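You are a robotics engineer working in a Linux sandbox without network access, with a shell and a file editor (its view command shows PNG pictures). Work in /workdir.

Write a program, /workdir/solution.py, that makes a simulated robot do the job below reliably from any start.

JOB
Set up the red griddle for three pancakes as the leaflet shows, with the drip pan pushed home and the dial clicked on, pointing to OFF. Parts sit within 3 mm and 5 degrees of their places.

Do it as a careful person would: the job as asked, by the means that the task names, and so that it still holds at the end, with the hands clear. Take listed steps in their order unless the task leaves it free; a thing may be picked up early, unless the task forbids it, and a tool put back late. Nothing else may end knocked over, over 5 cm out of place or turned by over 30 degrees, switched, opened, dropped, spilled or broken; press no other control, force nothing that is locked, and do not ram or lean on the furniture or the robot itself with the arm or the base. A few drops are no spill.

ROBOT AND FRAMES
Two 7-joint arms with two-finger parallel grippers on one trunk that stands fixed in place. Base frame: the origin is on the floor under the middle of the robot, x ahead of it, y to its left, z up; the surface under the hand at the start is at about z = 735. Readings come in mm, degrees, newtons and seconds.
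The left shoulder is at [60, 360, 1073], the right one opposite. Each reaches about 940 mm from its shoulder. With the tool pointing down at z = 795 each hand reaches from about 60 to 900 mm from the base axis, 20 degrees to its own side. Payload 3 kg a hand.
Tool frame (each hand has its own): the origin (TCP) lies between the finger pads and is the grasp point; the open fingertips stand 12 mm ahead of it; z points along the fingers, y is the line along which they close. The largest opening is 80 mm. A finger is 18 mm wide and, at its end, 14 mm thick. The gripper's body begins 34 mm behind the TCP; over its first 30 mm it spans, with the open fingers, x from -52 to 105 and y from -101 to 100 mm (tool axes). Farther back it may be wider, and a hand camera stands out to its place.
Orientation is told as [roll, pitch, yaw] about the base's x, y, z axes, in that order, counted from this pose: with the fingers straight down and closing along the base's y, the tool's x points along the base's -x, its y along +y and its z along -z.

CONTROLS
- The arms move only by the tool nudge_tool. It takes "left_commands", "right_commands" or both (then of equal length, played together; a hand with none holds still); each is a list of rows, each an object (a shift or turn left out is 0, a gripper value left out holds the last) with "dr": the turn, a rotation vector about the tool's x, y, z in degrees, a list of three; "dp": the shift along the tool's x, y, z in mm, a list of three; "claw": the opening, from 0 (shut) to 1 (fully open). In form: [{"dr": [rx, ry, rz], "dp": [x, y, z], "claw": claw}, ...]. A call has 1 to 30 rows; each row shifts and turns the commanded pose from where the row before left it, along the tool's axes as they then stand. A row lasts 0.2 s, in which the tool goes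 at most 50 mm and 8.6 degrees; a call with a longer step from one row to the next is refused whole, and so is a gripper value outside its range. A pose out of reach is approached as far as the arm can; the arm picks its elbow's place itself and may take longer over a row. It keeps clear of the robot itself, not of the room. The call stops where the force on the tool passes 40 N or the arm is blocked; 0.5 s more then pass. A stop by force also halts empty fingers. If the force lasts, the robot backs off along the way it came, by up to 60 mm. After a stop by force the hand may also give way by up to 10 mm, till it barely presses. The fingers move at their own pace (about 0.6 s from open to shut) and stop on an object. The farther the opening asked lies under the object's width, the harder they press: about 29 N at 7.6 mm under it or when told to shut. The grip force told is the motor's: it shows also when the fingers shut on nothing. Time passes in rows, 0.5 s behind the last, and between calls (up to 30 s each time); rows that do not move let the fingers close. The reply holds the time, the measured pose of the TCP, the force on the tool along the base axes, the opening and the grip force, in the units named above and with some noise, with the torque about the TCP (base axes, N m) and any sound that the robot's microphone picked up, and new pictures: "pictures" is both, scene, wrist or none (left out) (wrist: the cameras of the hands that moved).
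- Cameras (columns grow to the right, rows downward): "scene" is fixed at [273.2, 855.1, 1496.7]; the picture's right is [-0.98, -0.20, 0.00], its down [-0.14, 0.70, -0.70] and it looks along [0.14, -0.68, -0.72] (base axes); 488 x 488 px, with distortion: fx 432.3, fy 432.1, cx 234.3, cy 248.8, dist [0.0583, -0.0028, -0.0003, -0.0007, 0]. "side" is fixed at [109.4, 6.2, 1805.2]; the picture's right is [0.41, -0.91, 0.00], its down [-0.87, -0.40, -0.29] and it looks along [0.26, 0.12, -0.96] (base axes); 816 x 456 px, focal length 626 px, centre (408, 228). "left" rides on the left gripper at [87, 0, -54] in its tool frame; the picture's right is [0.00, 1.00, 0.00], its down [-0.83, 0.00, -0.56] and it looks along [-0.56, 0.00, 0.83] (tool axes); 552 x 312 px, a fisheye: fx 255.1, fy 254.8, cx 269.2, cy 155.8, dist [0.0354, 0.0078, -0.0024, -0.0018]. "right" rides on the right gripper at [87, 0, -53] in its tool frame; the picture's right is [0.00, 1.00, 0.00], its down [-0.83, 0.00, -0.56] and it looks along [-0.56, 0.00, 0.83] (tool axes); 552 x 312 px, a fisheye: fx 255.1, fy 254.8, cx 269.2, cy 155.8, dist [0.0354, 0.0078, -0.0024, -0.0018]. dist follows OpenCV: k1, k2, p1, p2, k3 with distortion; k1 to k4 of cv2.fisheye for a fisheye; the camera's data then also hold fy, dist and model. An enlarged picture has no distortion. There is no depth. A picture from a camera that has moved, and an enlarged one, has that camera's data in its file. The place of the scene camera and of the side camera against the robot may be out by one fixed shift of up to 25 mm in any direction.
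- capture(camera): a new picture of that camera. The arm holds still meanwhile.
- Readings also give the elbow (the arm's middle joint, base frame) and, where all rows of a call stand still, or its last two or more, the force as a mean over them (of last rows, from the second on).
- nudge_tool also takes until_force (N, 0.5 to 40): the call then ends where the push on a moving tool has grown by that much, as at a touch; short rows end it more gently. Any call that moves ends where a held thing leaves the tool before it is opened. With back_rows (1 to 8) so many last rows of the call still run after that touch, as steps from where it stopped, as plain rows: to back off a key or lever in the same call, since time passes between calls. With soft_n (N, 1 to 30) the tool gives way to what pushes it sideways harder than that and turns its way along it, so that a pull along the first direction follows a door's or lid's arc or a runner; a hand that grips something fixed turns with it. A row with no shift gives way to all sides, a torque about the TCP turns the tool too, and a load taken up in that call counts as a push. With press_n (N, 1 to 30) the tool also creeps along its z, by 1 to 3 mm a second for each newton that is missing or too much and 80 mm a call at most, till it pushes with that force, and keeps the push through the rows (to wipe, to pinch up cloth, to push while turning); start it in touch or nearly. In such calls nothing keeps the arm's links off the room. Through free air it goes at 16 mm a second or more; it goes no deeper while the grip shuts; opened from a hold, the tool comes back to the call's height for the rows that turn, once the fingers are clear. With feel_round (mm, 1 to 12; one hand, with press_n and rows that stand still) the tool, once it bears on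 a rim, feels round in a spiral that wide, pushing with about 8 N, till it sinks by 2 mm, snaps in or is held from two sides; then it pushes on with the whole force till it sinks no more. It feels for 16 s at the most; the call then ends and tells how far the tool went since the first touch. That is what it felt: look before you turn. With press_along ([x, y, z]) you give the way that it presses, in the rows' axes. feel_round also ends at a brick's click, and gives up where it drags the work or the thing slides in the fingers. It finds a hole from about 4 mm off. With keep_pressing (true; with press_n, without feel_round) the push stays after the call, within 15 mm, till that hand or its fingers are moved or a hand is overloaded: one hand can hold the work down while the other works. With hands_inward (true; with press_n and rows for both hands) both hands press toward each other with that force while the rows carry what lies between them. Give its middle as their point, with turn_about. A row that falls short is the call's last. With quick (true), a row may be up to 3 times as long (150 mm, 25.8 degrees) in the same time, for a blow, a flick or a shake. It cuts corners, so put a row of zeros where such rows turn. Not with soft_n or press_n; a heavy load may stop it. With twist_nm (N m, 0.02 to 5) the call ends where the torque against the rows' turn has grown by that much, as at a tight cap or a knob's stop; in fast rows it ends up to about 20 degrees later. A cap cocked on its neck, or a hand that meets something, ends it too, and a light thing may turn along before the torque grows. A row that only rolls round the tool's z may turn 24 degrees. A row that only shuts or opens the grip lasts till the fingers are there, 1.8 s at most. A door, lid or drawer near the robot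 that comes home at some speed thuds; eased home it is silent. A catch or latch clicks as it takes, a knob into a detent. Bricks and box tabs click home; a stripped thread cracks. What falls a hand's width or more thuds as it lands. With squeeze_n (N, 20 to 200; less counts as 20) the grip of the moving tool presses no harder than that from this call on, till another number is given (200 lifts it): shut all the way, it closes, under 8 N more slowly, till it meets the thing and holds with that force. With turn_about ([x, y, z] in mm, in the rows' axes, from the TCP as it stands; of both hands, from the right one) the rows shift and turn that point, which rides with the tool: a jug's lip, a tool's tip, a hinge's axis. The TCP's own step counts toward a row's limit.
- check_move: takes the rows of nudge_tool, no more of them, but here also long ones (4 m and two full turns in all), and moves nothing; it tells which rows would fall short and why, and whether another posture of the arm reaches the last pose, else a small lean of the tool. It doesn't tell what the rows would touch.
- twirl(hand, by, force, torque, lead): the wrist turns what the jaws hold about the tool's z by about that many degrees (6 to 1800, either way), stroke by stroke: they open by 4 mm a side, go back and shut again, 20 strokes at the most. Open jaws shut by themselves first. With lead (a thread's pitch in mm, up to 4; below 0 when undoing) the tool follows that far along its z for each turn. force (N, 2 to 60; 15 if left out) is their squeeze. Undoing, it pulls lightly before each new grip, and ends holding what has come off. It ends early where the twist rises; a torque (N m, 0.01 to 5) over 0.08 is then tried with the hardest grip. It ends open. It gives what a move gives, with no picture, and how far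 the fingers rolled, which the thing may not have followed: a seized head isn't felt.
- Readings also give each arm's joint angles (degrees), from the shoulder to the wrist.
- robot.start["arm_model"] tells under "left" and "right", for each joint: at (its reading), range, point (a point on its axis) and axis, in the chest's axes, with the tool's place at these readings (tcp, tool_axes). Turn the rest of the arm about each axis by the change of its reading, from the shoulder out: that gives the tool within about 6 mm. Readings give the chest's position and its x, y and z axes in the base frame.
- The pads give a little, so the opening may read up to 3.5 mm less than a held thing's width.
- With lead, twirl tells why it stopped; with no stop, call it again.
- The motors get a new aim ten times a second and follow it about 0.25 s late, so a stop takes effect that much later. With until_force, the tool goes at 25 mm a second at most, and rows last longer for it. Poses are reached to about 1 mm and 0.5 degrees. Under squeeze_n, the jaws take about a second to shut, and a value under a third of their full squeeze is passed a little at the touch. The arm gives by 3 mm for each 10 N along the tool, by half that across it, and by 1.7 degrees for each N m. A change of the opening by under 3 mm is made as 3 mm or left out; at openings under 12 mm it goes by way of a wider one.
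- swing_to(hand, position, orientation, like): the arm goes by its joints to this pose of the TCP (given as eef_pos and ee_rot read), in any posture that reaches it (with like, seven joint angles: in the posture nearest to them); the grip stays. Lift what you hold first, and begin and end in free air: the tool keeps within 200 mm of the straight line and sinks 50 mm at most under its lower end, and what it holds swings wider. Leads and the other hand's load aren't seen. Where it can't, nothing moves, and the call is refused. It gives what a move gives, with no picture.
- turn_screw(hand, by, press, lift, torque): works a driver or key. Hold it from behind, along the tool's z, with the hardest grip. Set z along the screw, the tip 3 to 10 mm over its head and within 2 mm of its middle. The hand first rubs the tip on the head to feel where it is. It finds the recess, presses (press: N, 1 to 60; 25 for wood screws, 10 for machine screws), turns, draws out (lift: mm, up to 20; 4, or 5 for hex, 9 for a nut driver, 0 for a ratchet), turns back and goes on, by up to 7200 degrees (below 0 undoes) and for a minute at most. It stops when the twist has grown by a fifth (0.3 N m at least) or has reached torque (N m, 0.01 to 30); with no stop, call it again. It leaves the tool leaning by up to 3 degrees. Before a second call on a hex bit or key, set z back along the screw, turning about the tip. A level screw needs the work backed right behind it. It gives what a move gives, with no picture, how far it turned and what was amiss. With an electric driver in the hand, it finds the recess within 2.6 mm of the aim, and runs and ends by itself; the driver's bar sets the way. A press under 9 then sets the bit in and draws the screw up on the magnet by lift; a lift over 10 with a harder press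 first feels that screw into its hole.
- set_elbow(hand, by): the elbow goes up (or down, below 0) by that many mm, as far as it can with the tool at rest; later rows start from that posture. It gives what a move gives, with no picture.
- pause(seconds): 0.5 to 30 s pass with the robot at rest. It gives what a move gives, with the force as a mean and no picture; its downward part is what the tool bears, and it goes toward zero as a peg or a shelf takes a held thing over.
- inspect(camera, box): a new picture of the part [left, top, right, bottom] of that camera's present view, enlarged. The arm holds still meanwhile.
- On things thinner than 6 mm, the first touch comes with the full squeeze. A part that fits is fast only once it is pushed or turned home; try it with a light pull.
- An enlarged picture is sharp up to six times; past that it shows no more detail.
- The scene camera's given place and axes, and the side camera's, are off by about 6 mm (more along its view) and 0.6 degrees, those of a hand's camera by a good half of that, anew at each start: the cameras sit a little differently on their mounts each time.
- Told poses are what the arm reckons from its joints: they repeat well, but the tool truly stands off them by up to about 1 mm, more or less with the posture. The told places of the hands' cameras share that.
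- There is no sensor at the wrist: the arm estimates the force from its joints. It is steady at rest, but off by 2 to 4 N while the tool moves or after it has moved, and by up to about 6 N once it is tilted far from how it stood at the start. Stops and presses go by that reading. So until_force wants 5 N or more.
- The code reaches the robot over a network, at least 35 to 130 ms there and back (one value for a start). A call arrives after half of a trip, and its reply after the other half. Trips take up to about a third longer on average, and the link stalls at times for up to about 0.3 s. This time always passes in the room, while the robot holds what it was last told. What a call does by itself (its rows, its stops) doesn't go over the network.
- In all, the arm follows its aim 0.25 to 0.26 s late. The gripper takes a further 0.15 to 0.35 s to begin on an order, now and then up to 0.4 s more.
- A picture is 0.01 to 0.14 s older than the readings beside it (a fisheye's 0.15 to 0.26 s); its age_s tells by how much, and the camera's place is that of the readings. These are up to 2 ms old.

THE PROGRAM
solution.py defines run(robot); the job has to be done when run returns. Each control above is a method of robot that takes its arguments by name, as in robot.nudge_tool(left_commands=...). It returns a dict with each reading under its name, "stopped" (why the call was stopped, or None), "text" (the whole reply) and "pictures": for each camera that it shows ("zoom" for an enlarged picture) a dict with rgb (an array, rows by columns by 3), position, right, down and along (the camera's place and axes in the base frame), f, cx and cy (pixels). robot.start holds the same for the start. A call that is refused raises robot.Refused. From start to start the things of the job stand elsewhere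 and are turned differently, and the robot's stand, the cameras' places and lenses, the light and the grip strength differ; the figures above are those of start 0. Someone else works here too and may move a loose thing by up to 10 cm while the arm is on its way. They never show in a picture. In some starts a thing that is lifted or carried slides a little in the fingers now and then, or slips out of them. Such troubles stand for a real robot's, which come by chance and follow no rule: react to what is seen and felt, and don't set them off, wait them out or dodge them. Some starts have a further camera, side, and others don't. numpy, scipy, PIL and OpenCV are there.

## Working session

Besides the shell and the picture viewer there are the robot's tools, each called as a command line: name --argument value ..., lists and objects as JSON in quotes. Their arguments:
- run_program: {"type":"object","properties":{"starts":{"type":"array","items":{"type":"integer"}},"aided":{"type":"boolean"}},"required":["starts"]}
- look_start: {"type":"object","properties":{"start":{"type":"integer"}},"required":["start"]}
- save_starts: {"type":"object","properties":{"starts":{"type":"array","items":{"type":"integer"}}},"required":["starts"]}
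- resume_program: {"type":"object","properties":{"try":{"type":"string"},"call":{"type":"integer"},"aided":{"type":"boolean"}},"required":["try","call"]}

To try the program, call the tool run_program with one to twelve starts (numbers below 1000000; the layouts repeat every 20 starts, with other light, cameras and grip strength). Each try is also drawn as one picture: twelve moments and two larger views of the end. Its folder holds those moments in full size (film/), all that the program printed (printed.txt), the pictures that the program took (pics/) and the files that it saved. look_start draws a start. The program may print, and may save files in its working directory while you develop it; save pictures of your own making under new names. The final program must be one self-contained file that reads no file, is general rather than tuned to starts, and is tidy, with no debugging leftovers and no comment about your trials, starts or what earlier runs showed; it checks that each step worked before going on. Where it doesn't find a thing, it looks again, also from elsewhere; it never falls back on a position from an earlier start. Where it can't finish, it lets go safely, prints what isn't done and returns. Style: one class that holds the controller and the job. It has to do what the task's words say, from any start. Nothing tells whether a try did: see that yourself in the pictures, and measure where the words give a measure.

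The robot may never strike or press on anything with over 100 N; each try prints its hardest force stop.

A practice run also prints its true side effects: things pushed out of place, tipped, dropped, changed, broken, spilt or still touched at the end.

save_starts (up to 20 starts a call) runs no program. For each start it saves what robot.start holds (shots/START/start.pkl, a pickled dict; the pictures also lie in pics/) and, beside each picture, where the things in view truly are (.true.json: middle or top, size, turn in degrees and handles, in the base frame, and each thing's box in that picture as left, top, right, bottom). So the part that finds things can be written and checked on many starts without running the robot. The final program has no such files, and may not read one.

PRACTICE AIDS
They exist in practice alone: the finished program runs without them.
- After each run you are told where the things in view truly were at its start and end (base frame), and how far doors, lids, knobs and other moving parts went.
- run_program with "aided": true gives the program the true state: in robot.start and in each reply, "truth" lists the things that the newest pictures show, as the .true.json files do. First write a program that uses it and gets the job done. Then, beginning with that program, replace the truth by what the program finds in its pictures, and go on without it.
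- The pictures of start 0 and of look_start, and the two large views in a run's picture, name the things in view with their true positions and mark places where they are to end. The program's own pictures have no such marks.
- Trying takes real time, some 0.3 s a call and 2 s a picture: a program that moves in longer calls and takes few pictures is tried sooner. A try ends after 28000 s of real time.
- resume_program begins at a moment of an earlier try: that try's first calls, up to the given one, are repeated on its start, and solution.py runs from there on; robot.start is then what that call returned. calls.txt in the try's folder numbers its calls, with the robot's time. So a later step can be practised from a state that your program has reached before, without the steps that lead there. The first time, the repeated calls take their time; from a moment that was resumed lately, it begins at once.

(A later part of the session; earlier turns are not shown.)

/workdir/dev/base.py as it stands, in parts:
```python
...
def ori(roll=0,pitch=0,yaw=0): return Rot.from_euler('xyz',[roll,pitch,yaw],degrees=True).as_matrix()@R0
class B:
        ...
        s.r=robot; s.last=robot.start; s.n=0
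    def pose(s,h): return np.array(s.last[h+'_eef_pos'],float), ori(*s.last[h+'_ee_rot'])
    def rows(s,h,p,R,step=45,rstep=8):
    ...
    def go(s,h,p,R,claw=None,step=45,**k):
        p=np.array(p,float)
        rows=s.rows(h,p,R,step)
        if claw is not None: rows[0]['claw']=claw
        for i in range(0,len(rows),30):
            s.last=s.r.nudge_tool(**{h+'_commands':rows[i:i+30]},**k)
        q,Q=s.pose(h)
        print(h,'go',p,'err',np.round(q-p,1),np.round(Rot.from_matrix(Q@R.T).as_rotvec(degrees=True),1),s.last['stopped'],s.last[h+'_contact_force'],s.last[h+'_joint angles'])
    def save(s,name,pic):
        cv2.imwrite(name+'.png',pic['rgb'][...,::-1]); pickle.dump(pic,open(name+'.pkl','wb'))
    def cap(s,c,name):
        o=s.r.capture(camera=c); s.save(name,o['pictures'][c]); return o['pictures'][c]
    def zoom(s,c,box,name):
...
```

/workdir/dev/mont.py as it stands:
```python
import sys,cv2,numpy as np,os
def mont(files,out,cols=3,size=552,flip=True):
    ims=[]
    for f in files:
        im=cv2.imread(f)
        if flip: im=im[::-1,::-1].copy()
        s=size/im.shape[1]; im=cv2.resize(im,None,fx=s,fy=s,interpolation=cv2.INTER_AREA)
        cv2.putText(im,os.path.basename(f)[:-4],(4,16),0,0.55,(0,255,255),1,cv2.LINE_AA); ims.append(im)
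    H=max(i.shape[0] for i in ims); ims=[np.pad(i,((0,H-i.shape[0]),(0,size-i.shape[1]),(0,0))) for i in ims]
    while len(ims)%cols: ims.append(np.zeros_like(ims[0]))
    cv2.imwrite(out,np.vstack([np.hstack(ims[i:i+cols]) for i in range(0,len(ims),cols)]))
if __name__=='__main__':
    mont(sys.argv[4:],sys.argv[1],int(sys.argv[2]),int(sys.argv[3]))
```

View /tmp/a.png

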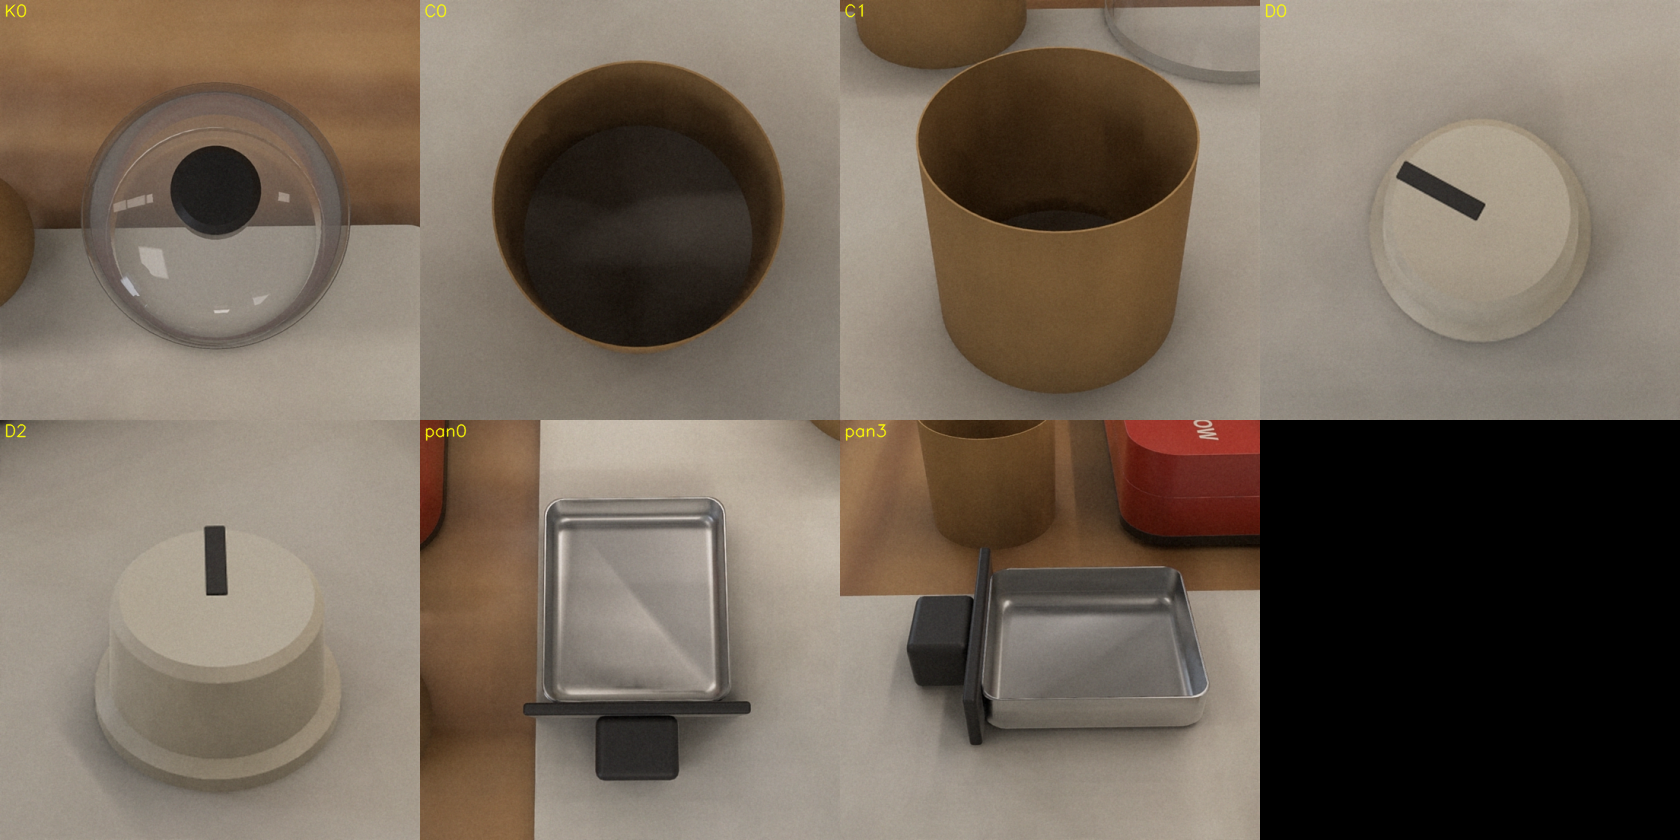

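```bash
cd /workdir
cat dev/base.py > solution.py; cat >> solution.py <<'E'
def run(robot):
    b=B(robot)
    def rep(tag,h='left'):
        print(tag,b.last['t'],b.last[h+'_eef_pos'],b.last[h+'_ee_rot'],b.last[h+'_contact_force'],b.last[h+'_grip_width'],b.last[h+'_grip_force'])
    b.go('left',[500,200,950],ori())
    rep('arr')
    for i in range(3): b.still('left',1); rep('still')
    b.last=robot.pause(seconds=1); rep('pause')
    for d in [0.3,0.3,0.3,-0.3,-0.3,-0.3,1,-1,3,-3]:
        b.last=robot.nudge_tool(left_commands=[{'dp':[0,d,0]}]); rep(f'dy {d}')
    for d in [0.1,0.1,0.1,-0.3,1,-1]:
        b.last=robot.nudge_tool(left_commands=[{'dr':[0,0,d]}]); rep(f'rz {d}')
    for i in range(2):
        b.last=robot.nudge_tool(left_commands=[{'dp':[0,0,40]}]*2); rep('down80')
        b.last=robot.nudge_tool(left_commands=[{'dp':[0,0,-40]}]*2); rep('up80')
    b.last=robot.nudge_tool(left_commands=[{'dp':[0,0,5]}]*6,until_force=6); rep('down30')
    b.last=robot.nudge_tool(left_commands=[{'dp':[0,0,-5]}]*6+[{}]*2); rep('up30')
    print(b.last['text']); print({k:v for k,v in b.last.items() if k not in('text','pictures','truth')})
    print(robot.check_move(left_commands=[{'dp':[-500,0,0]}]))
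    print(robot.check_move(left_commands=[{'dp':[-50,0,0]}]))
    # look at the right gripper with the left camera
    b.go('left',[480,330,1000],ori(0,0,-90))
    b.go('right',[480,0,900],ori())
    for i,yaw in enumerate([0,90]):
        b.go('right',[480,0,900],ori(0,0,yaw)); b.still('right')
        b.look('left',[480,0,935],260,-90,-50,0); b.shot('left',[480,0,935],290,f'H{i}'); b.shot('left',[480,0,905],130,f'F{i}')
        pickle.dump(b.pose('right'),open(f'H{i}_pose.pkl','wb'))
    o=robot.inspect(camera='left',box=[120,130,430,311]); b.save('own',o['pictures']['zoom'])
    for c in [0.5,0]:
        b.last=robot.nudge_tool(left_commands=[{'claw':c}]); rep('claw')
    o=robot.inspect(camera='left',box=[200,180,330,311]); b.save('own2',o['pictures']['zoom'])
    b.last=robot.nudge_tool(left_commands=[{'claw':0.3}]); rep('claw')
    b.last=robot.nudge_tool(left_commands=[{'claw':0}],squeeze_n=20); rep('claw')
    b.last=robot.nudge_tool(left_commands=[{'claw':0.3}]); rep('claw')
    b.last=robot.nudge_tool(left_commands=[{'claw':0}],squeeze_n=200); rep('claw')
E
```

```text
(no output)
```

run_program --starts '[0]'

```text
start 0: the program ran to its end; ended at 48 s after 51 calls; force stops 0; side effects: none; picture: runs/004_start0/film.png
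truly, at the start (base frame, mm): red griddle middle [506.0, 177.0, 765.0], turned -89.0 degrees; griddle plate middle [445.0, 555.0, 758.0], turned 0.0 degrees; pancake ring middle [344.0, 291.0, 755.0], turned -49.0 degrees; paper collar middle [362.0, 53.0, 761.0], turned -3.0 degrees; steam cover middle [268.0, -147.0, 786.0], turned 104.0 degrees; pancake ring middle [393.0, 418.0, 763.0], turned -115.0 degrees; paper collar middle [486.0, -133.0, 769.0], turned 116.0 degrees; steam cover middle [440.0, -288.0, 786.0], turned -164.0 degrees; pancake ring middle [575.0, 421.0, 763.0], turned -90.0 degrees; paper collar middle [605.0, -96.0, 769.0], turned -15.0 degrees; steam cover middle [607.0, -190.0, 788.0], turned 174.0 degrees; drip pan middle [388.0, -47.0, 754.0], turned -90.0 degrees; heat dial middle [388.0, -143.0, 752.0], turned -29.0 degrees; leaflet middle [755.0, 185.0, 868.0], turned -94.0 degrees; white prep board middle [445.0, -143.0, 739.0], turned -90.0 degrees; beater whisk middle [685.0, -361.0, 819.0], turned -90.0 degrees
truly, at the end (base frame, mm): red griddle middle [506.0, 177.0, 765.0], turned -89.0 degrees; griddle plate middle [445.0, 555.0, 758.0], turned 0.0 degrees; pancake ring middle [344.0, 291.0, 755.0], turned -49.0 degrees; paper collar middle [362.0, 53.0, 761.0], turned -3.0 degrees; steam cover middle [268.0, -147.0, 786.0], turned 104.0 degrees; pancake ring middle [393.0, 418.0, 763.0], turned -115.0 degrees; paper collar middle [486.0, -133.0, 769.0], turned 116.0 degrees; steam cover middle [440.0, -288.0, 786.0], turned -164.0 degrees; pancake ring middle [575.0, 421.0, 763.0], turned -90.0 degrees; paper collar middle [605.0, -96.0, 769.0], turned -15.0 degrees; steam cover middle [607.0, -190.0, 788.0], turned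 174.0 degrees; drip pan middle [388.0, -47.0, 754.0], turned -90.0 degrees; heat dial middle [388.0, -143.0, 752.0], turned -29.0 degrees; white prep board middle [445.0, -143.0, 739.0], turned -90.0 degrees; leaflet middle [755.0, 185.0, 868.0], turned -94.0 degrees; white prep board middle [445.0, 493.0, 739.0], turned -90.0 degrees
 force': [1.58, 1.75, -0.94], 'left_moment': [-0.23, 0.13, -0.04], 'left_grip_width': 80.0, 'left_grip_force': 0.1, 'left_joint angles': [11.4, -3.0, 8.7, 142.0, 0.7, 41.0, 19.6], 'left_elbow': [121.0, 335.1, 1393.1], 'right_eef_pos': [488.5, -233.7, 1068.6], 'right_ee_rot': [-0.1, 0.1, 0.1], 'right_contact_force': [-0.1, 1.8, -2.6], 'right_mean force': [-0.03, 1.93, -2.49], 'right_moment': [-0.2, -0.03, 0.02], 'right_grip_width': 80.0, 'right_grip_force': 0.0, 'right_joint angles': [8.0, -17.2, 8.0, 137.5, 2.7, 59.7, 14.2], 'right_elbow': [43.0, -351.0, 1398.9], "left joints allow a turn about the tool's z of": [230.0, -100.0], 'chest position': [-0.1, 0.1, 1072.9], 'chest axes': [[1.0, 0.0, 0.0], [0.0, 1.0, 0.0], [0.0, 0.0, 1.0]]}
{'stopped': None, 'text': 'left hand would fall short: row 1 (row 1: the arm is stretched; short by 154.0 mm and 0.0 degrees; no clear posture reaches the last pose from here)', 'left hand would fall short': 'row 1 (row 1: the arm is stretched; short by 154.0 mm and 0.0 degrees; no clear posture reaches the last pose from here)', 'pictures': {}}
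{'stopped': None, 'text': 'every row is in reach', 'every row is in reach': '', 'pictures': {}}
left go [ 480.  330. 1000.] err [0.2 0.3 0.6] [-0.2 -0.1 -0.1] None [1.2, 0.3, 1.5] [12.0, -16.5, -8.0, 147.7, -2.8, 48.5, -83.9]
right go [480.   0. 900.] err [-0.1 -0.5  0.4] [-0.2  0.   0. ] None [0.1, 0.8, -0.5] [20.6, 16.1, 20.0, 126.2, -8.9, 39.2, 46.8]
right go [480.   0. 900.] err [-0.2 -0.2  0.1] [-0.1 -0.   0.1] None [0.1, 1.4, -0.8] [20.5, 16.1, 20.1, 126.3, -8.8, 38.9, 46.6]
left go [480.         161.38006232 993.2099729 ] err [ 0.2 -0.2  0.1] [ 0.3 -0.1 -0.2] None [2.6, -0.7, -1.7] [31.2, -8.2, -18.8, 146.0, 65.2, 51.9, -125.4]
right go [480.   0. 900.] err [ 0.6  0.1 -0.7] [ 0.3 -0.1  0.1] None [-0.3, 1.1, -0.6] [7.7, 18.0, 32.8, 126.3, -15.1, 39.1, -39.1]
left go [480.         161.38006232 993.2099729 ] err [ 0.3  0.2 -0.2] [-0.3  0.3  0.3] None [2.7, 0.2, -1.2] [31.1, -8.1, -18.9, 146.1, 65.9, 52.2, -125.4]
claw 41.9 [480.3, 161.3, 993.3] [-0.3, -50.2, -89.6] [2.5, -0.1, -1.4] 40.0 0.1
claw 43.2 [480.3, 161.3, 993.3] [-0.3, -50.2, -89.6] [2.7, -0.1, -1.5] 0.0 23.2
claw 44.6 [480.3, 161.3, 993.3] [-0.3, -50.2, -89.6] [2.7, -0.2, -1.4] 24.0 0.1
claw 46.1 [480.3, 161.3, 993.3] [-0.3, -50.2, -89.6] [2.6, -0.2, -1.4] 0.0 17.1
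claw 47.3 [480.3, 161.3, 993.3] [-0.3, -50.2, -89.6] [2.7, 0.0, -1.5] 24.0 0.0
claw 48.4 [480.3, 161.3, 993.3] [-0.3, -50.2, -89.6] [2.7, 0.0, -1.4] 0.0 22.3
```

```bash
cd /workdir/runs/004_start0; head -30 printed.txt | cut -c1-130; python3 ../../dev/mont.py /tmp/a.png 3 500 H0.png F0.png own.png H1.png F1.png own2.png
```

```text
left go [500. 200. 950.] err [-0.2 -0.1  0.4] [ 0.  -0.1  0.1] None [1.0, 0.7, 0.6] [11.9, -3.1, 8.1, 142.1, 0.6, 40.9, 19.6]
arr 1.6 [499.8, 199.9, 950.4] [0.0, -0.1, 0.1] [1.0, 0.7, 0.6] 80.0 0.1
still 2.3 [500.1, 199.9, 950.8] [0.0, 0.0, 0.1] [0.9, 0.7, 0.6] 80.0 0.0
still 3.0 [500.1, 199.9, 950.8] [0.0, 0.0, 0.1] [0.9, 0.7, 0.6] 80.0 0.0
still 3.8 [500.1, 199.9, 950.8] [0.0, 0.0, 0.1] [1.0, 0.8, 0.6] 80.0 0.1
pause 5.3 [500.1, 199.9, 950.8] [0.0, 0.0, 0.1] [1.1, 0.7, 0.4] 80.0 0.0
dy 0.3 6.1 [500.1, 199.9, 950.8] [0.0, 0.0, 0.1] [1.1, 0.7, 0.5] 80.0 0.1
dy 0.3 6.8 [500.0, 200.0, 949.7] [0.0, 0.0, 0.1] [2.5, -0.2, 0.3] 80.0 0.1
dy 0.3 7.6 [500.0, 200.0, 949.7] [0.0, 0.0, 0.1] [2.5, -0.2, 0.4] 80.0 0.0
dy -0.3 8.3 [500.0, 200.0, 949.7] [0.0, 0.0, 0.1] [2.5, -0.2, 0.4] 80.0 0.1
dy -0.3 9.1 [500.0, 200.0, 949.7] [0.0, 0.0, 0.1] [2.6, -0.2, 0.4] 80.0 0.1
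dy -0.3 9.8 [500.0, 200.0, 949.7] [0.0, 0.0, 0.1] [2.5, -0.2, 0.5] 80.0 0.0
dy 1 10.6 [499.9, 201.2, 949.6] [0.0, 0.0, 0.0] [2.5, 1.2, 0.2] 80.0 0.0
dy -1 11.3 [500.2, 199.6, 949.9] [0.0, 0.0, 0.1] [3.0, 0.6, 1.4] 80.0 0.0
dy 3 12.1 [499.7, 202.5, 949.8] [0.0, 0.0, 0.1] [1.9, 0.6, -0.8] 80.0 0.0
dy -3 12.8 [500.1, 200.0, 949.9] [0.0, 0.0, 0.0] [0.1, 1.7, 1.4] 80.0 0.1
rz 0.1 13.6 [500.1, 200.0, 949.9] [0.0, 0.0, 0.1] [0.1, 1.8, 1.6] 80.0 0.1
rz 0.1 14.3 [500.1, 200.0, 949.9] [0.0, 0.0, 0.1] [0.0, 1.7, 1.4] 80.0 0.0
rz 0.1 15.0 [500.1, 200.1, 949.9] [0.0, 0.0, -0.4] [0.9, 1.1, 1.6] 80.0 0.1
rz -0.3 15.8 [500.2, 199.5, 949.9] [0.0, 0.0, 0.0] [0.7, 0.8, -0.6] 80.0 0.1
rz 1 16.6 [500.2, 199.7, 950.0] [0.0, 0.0, -0.9] [2.3, 0.4, -0.3] 80.0 0.0
rz -1 17.3 [500.2, 199.7, 949.9] [0.0, 0.0, 0.1] [1.8, 1.2, 0.2] 80.0 0.0
down80 18.2 [499.9, 199.2, 870.8] [0.0, 0.0, 0.1] [1.7, 1.4, 0.9] 80.0 0.2
up80 19.2 [500.2, 199.9, 949.6] [0.0, 0.0, 0.1] [3.1, 1.4, 0.3] 80.0 0.0
down80 20.1 [499.6, 199.4, 870.4] [0.0, 0.0, 0.1] [2.5, 1.1, 1.4] 80.0 0.1
up80 21.1 [500.5, 199.4, 949.5] [0.0, 0.0, 0.0] [2.5, 1.5, -0.9] 80.0 0.1
down30 22.8 [500.2, 199.7, 920.3] [0.0, 0.0, 0.1] [2.1, 0.6, 1.1] 80.0 0.1
up30 25.0 [499.9, 199.4, 950.1] [0.0, 0.0, 0.1] [1.8, 1.7, -1.0] 80.0 0.1
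t: 25.0
left_eef_pos: [499.9, 199.4, 950.1]
```

View /tmp/a.png

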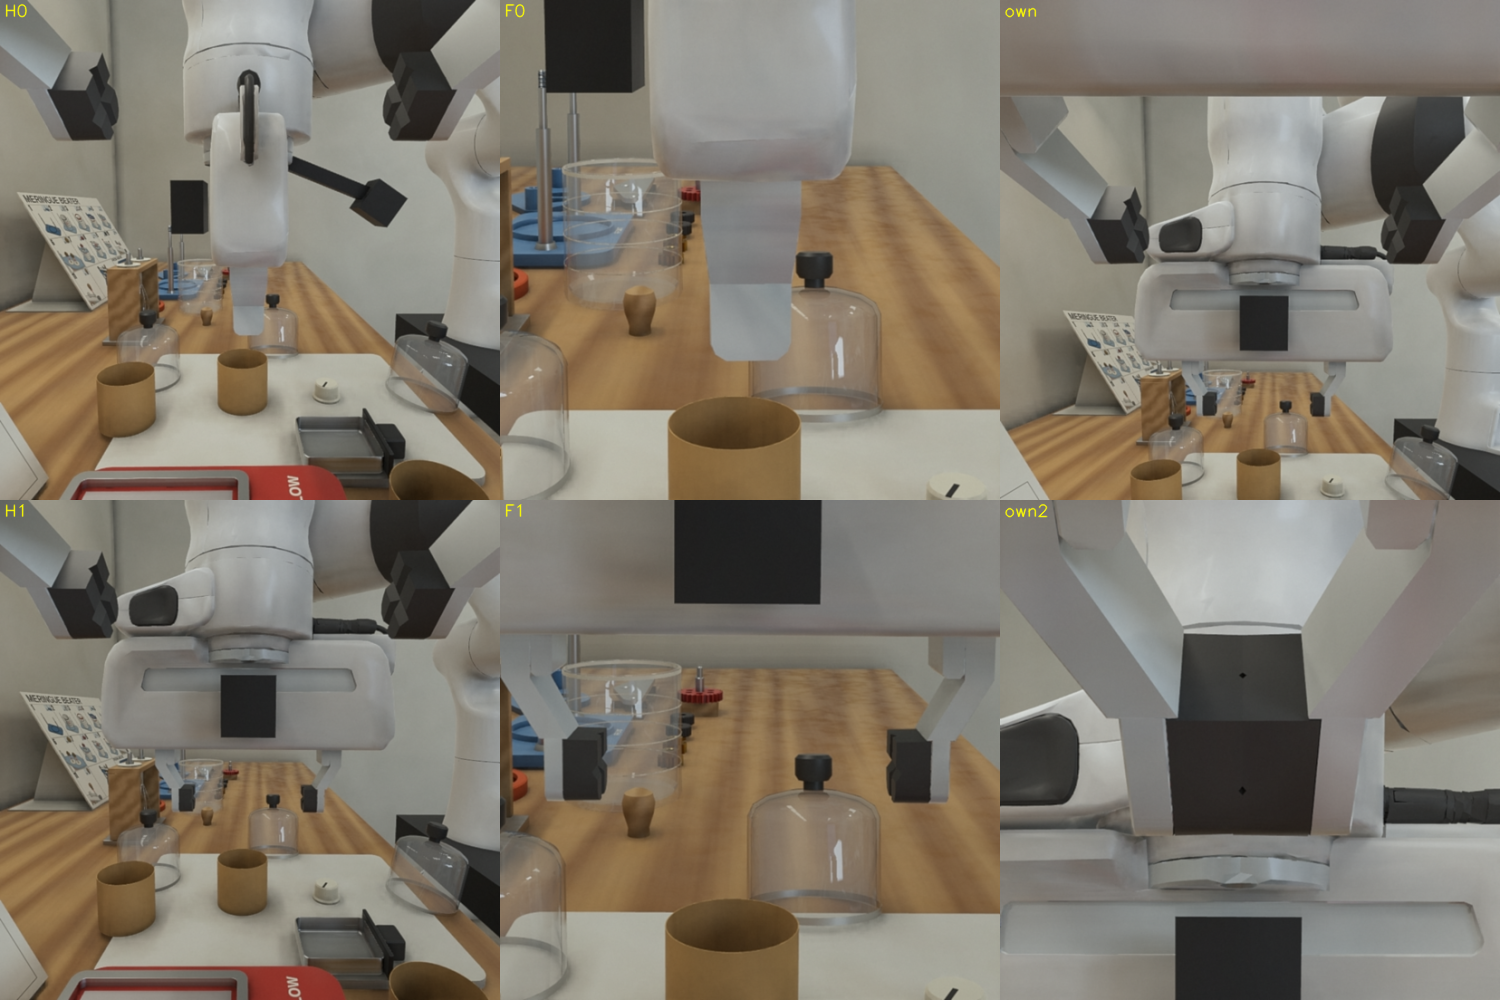

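```bash
cd /workdir
mkdir -p src; cat > src/00_head.py <<'E'
"""Sets up the red pancake griddle in the order of its leaflet.

Parts are found by fitting edge models to enlarged hand-camera pictures. Each one is looked at again
before it is gripped, measured in the fingers next to its place, set down by feel and checked afterwards.
Lengths are mm, angles degrees, poses 4 x 4 matrices in the base frame. A part's own frame has its
origin under its middle, z up, and y toward the back of the griddle once it is in place.
"""
from types import SimpleNamespace

import cv2
import numpy as np
from scipy.spatial.transform import Rotation

HANDS = ("left", "right")
SIDE = {"left": 1, "right": -1}
DOWN = np.diag([-1.0, 1.0, -1.0, 1.0])
UP = np.array([0.0, 0.0, 1.0])
OPENING = 80.0
BOARD = 8.0


def shift(x=0.0, y=0.0, z=0.0):
    pose = np.eye(4)
    pose[:3, 3] = x, y, z
    return pose


def turn(x=0.0, y=0.0, z=0.0):
    pose = np.eye(4)
    pose[:3, :3] = Rotation.from_rotvec([x, y, z], degrees=True).as_matrix()
    return pose


def carry(pose, points):
    return np.asarray(points, float) @ pose[:3, :3].T + pose[:3, 3]


def inverse(pose):
    back = np.eye(4)
    back[:3, :3] = pose[:3, :3].T
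    back[:3, 3] = -pose[:3, :3].T @ pose[:3, 3]
    return back


def rotvec(pose):
    return Rotation.from_matrix(pose[:3, :3]).as_rotvec(degrees=True)


def length(vector):
    return np.linalg.norm(vector, axis=-1)


def wrap(angle):
    return (angle + 180.0) % 360.0 - 180.0


def heading(pose):
    """The turn about the vertical that is left when the pose's lean is taken out."""
    return np.degrees(np.arctan2(pose[1, 0] - pose[0, 1], pose[0, 0] + pose[1, 1]))


def lean(pose):
    return np.degrees(np.arccos(np.clip(pose[2, 2], -1, 1)))


def displaced(pose, step, pivot):
    """The pose shifted by step[:3] and turned by step[3:] about a point, all in base axes."""
    return shift(*(pivot + step[:3])) @ turn(*step[3:6]) @ shift(*-pivot) @ pose


# An edge is a list of rows: point, tangent, way to the darker side (zero if unknown), 1 for a thin dark line.
def line(a, b, darker=(0, 0, 0), thin=0, step=5.0):
    a, b = np.array(a, float), np.array(b, float)
    count = max(3, int(length(b - a) / step))
    points = a + (np.arange(count)[:, None] + 0.5) / count * (b - a)
    return np.c_[points, np.tile([*(b - a) / length(b - a), *darker, thin], (count, 1))]


def circle(radius, z, darker=0, x=0.0, y=0.0, count=48):
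    """darker is -1 if the inside is the darker side, 1 if the outside is."""
    angle = (np.arange(count) + 0.5) * 2 * np.pi / count
    out = np.c_[np.cos(angle), np.sin(angle), np.zeros(count)]
    return np.c_[out * radius + [x, y, z], np.cross(UP, out), out * darker, np.zeros(count)]


def frame(half_x, half_y, z, darker=0, y=0.0, corner=5.0, step=5.0):
    """The four sides of a level rectangle, without its corners."""
    a, b = half_x - corner, half_y - corner
    return np.vstack([line((-a, y + s * half_y, z), (a, y + s * half_y, z), (0, s * darker, 0), step=step) for s in (-1, 1)]
                     + [line((s * half_x, y - b, z), (s * half_x, y + b, z), (s * darker, 0, 0), step=step) for s in (-1, 1)])


def shape(edges, boxes=(), tubes=(), outlines=(), **more):
    """boxes (low, high) and tubes (radius, low, high, closed) hide what is behind them; outlines are the
    (radius, low, high, darker) of round walls, whose edges in a picture depend on the view."""
    return SimpleNamespace(edges=np.vstack(edges), boxes=np.array(boxes, float).reshape(-1, 2, 3),
                           tubes=list(tubes), outlines=list(outlines), **more)


E
cat > src/10_shapes.py <<'E'
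RECESS = shift(0, 31, 46.2)
SHAPES = {
    "griddle": shape(
        [line((-113, 31 + 29 * row, 46.2), (113, 31 + 29 * row, 46.2), thin=1, step=8) for row in (-1, 0, 1)]
        + [line((115 * s, 31 - 2 * s, 46.2), (115 * s, 31 - 27 * s, 46.2), thin=1, step=3) for s in (-1, 1)]
        + [frame(132.2, 47.2, 46.2, 1, y=31, corner=2), frame(143.1, 57.6, 52, y=31, corner=10),
           line((-133, -88, 46), (133, -88, 46)), line((-155, -66, 46), (-155, 66, 46)), line((155, -66, 46), (155, 66, 46)),
           circle(4.6, 46, x=33.5, y=-56, count=12), circle(9, 47.5, -1, x=99.7, y=-58, count=20)],
        boxes=[[(-154, -87, 0), (154, 87, 45.5)], [(-142, -26, 45), (142, -20, 51.6)], [(-142, 82, 45), (142, 88, 51.6)],
               [(-142, -20, 45), (-136, 82, 51.6)], [(136, -20, 45), (142, 82, 51.6)]],
        middle=46),
}

E
cat > src/20_arm.py <<'E'

class GriddleJob:
    def __init__(self, robot):
        self.robot = robot
        self.reading = dict(robot.start)
        self.stopped = None
        self.rng = np.random.default_rng(0)
        self.table = 735.0
        self.griddle = None
        self.parts = []
        self.held = {hand: None for hand in HANDS}
        self.mount = {hand: inverse(self.tool(hand)) @ self.told_camera(robot.start["pictures"][hand]) for hand in HANDS}
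        self.mount_error = {hand: np.eye(4) for hand in HANDS}
        self.shoulder = {hand: np.add(robot.start["chest position"], robot.start["arm_model"][hand]["point"][0])
                         for hand in HANDS}

    # ------------------------------------------------------------------ arms

    def call(self, control, **arguments):
        reply = getattr(self.robot, control)(**arguments)
        self.reading.update(reply)
        return reply

    def tool(self, hand):
        pose = shift(*self.reading[hand + "_eef_pos"])
        pose[:3, :3] = Rotation.from_euler("xyz", self.reading[hand + "_ee_rot"], degrees=True).as_matrix()
        return pose @ DOWN

    def width(self, hand):
        return self.reading[hand + "_grip_width"]

    def force(self, hand):
        return np.array(self.reading[hand + "_contact_force"], float)

    def bearing(self, hand, pose):
        offset = pose[:3, 3] - self.shoulder[hand]
        return np.degrees(np.arctan2(offset[1], offset[0]))

    def wrist_yaw(self, hand, pose):
        """The tool's yaw, counted through the range of the last joint rather than across its gap."""
        middle = self.bearing(hand, pose) - 45 * SIDE[hand]
        return middle + wrap(heading(pose @ DOWN) - middle)

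    def strain(self, hand, pose):
        """0 for a pose that the arm takes with its elbow up and room to spare, 1 or more at its limits."""
        flange = pose[:3, 3] - 207 * pose[:3, 2] - self.shoulder[hand]
        across = flange - (flange @ pose[:3, 2]) * pose[:3, 2]
        span = length(flange - 88 * across / length(across))
        twist = abs(self.wrist_yaw(hand, pose) - self.bearing(hand, pose) + 45 * SIDE[hand])
        return max(0.0, (span - 640) / 70, (330 - span) / 100, (twist - 125) / 35)

    def path(self, hand, start, goal, step, swing=8.0):
        """Poses along a straight line, with lean and yaw changing evenly."""
        yaws = [self.wrist_yaw(hand, pose) for pose in (start, goal)]
        leans = [rotvec(pose @ DOWN @ turn(z=-yaw)) for pose, yaw in zip((start, goal), yaws)]
        way = goal[:3, 3] - start[:3, 3]
        count = int(max(length(way) / step, (abs(yaws[1] - yaws[0]) + length(leans[1] - leans[0])) / swing)) + 1
        return [shift(*(start[:3, 3] + t * way)) @ turn(*(leans[0] + t * (leans[1] - leans[0])))
                @ turn(z=yaws[0] + t * (yaws[1] - yaws[0])) @ DOWN for t in np.arange(1, count + 1) / count]

    def rows(self, hand, goals, step, swing=8.0):
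        poses = [self.tool(hand)]
        for goal in goals:
            poses += self.path(hand, poses[-1], goal, step, swing)
        steps = [inverse(a) @ b for a, b in zip(poses, poses[1:])]
        return [{"dp": s[:3, 3].tolist(), "dr": rotvec(s).tolist()} for s in steps]

    def nudge(self, hand, rows, **options):
        for first in range(0, len(rows), 30):
            self.stopped = self.call("nudge_tool", **{hand + "_commands": rows[first:first + 30]}, **options)["stopped"]
            if self.stopped:
                break

    def miss(self, hand, goal):
        error = inverse(self.tool(hand)) @ goal
        return length(error[:3, 3]), length(rotvec(error))

    def move(self, hand, *goals, step=45.0, opening=None, rest=0, **options):
        """Goes through the goals on straight lines; tells whether the last one was reached."""
        rows = self.rows(hand, goals, step) + [{} for _ in range(rest)]
        if opening is not None:
            rows[0]["claw"] = float(np.clip(opening / OPENING, 0, 1))
        self.nudge(hand, rows, **options)
        distance, angle = self.miss(hand, goals[-1])
        return not self.stopped and distance < 8 and angle < 3

    def park(self, hand):
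        """Takes the empty hand up and out of the other's way, and puts its elbow back up."""
        here = self.tool(hand)
        home = shift(440, 520 * SIDE[hand], self.table + 380) @ DOWN
        if length(here[:3, 3] - home[:3, 3]) > 20:
            self.move(hand, shift(z=max(0.0, self.table + 280 - here[2, 3])) @ here, home)

E
cat > src/30_camera.py <<'E'
    # ------------------------------------------------------------------ pictures

    @staticmethod
    def told_camera(picture):
        pose = shift(*picture["position"])
        pose[:3, :3] = Rotation.from_matrix(np.c_[picture["right"], picture["down"], picture["along"]]).as_matrix()
        return pose

    def camera(self, view):
        return view.told @ self.mount_error[view.hand]

    def project(self, view, points):
        """Pixels of base-frame points, and the mm that one pixel spans at each."""
        local = carry(inverse(self.camera(view)), points)
        scale = np.maximum(local[..., 2], 1.0) / view.f
        return local[..., :2] / scale[..., None] + view.centre, scale

    def picture(self, hand, target=None, size=None):
        """An enlarged picture, about size mm wide, of a point; without one, of all that fits."""
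        lens = self.robot.start["pictures"][hand]
        rows, columns = lens["rgb"].shape[:2]
        half, centre = rows // 2 - 1, np.array([lens["cx"], lens["cy"]])
        if target is not None:
            local = carry(inverse(self.tool(hand) @ self.mount[hand]), target)
            off_axis = np.arctan2(length(local[:2]), local[2])
            centre = centre + lens["f"] * off_axis * local[:2] / max(length(local[:2]), 1e-6)
            half = int(np.clip(lens["f"] * np.arctan(size / 2 / length(local)), columns / 12, half))
        u, v = np.clip(centre, half, [columns - 1 - half, rows - 1 - half]).astype(int).tolist()
        zoom = self.call("inspect", camera=hand, box=[u - half, v - half, u + half, v + half])["pictures"]["zoom"]
        return SimpleNamespace(hand=hand, tool=self.tool(hand), width=self.width(hand), told=self.told_camera(zoom),
                               f=zoom["f"], centre=np.array([zoom["cx"], zoom["cy"]]), rgb=zoom["rgb"], cache={})

    def viewpoint(self, hand, target, distance, yaw, slant):
        """The tool pose from which the camera sees the target along its axis, slant off the vertical."""
        mount = self.mount[hand]
        pitch = np.degrees(np.arccos(mount[2, 2])) - slant
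        pose = turn(z=yaw) @ turn(y=pitch) @ DOWN
        return shift(*(target - carry(pose @ mount, (0, 0, distance)))) @ pose

E
cat > dev/build.py <<'E'
import glob,sys
s=''.join(open(f).read() for f in sorted(glob.glob('/workdir/src/*.py')))
open('/workdir/dev/core.py','w').write(s)
for t in sys.argv[1:]: s+='\n\n'+open(t).read()
open('/workdir/solution.py','w').write(s)
E
cat > dev/t_survey.py <<'E'
import pickle,time
def run(robot):
    j=GriddleJob(robot); out={'mount':j.mount,'truth':robot.start.get('truth')}
    G=np.array([t for t in robot.start['truth'] if t['name']=='red griddle'][0]['centre']); G[2]=781
    seen={}
    def shot(h,pose,target=None,size=None):
        ok=j.move(h,pose,rest=2); v=j.picture(h,target,size)
        for t in j.reading.get('truth') or []: seen[(t['name'],tuple(t['centre']))]=t
        print(h,ok,j.stopped,pose[:3,3].round(),round(j.strain(h,pose),2),j.reading[h+'_joint angles']); return v
    j.park('right')
    out['first']=shot('left',j.viewpoint('left',np.array([540,180,781.]),400,0,10))
    for h in HANDS:
        s=SIDE[h]; out['cal_'+h]=[]; out['sur_'+h]=[]
        b=j.bearing(h,shift(*G))
        for yaw,slant in ([(0,10),(70,15),(0,35),(-70,15)] if s>0 else [(0,30),(60,40),(110,30),(60,15)]):
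            out['cal_'+h].append(shot(h,j.viewpoint(h,G,320,yaw,slant),G,350))
        for dx,dy in [(50,140),(-110,140),(-110,300),(50,300),(50,460),(-110,460)]:
            out['sur_'+h].append(shot(h,j.viewpoint(h,G+[dx,s*dy,0],350,0,14 if dx>0 else 4)))
        j.park(h)
    out['seen']=list(seen.values())
    pickle.dump(out,open('survey.pkl','wb'))
E
python3 dev/build.py dev/t_survey.py
```

```text
(no output)
```

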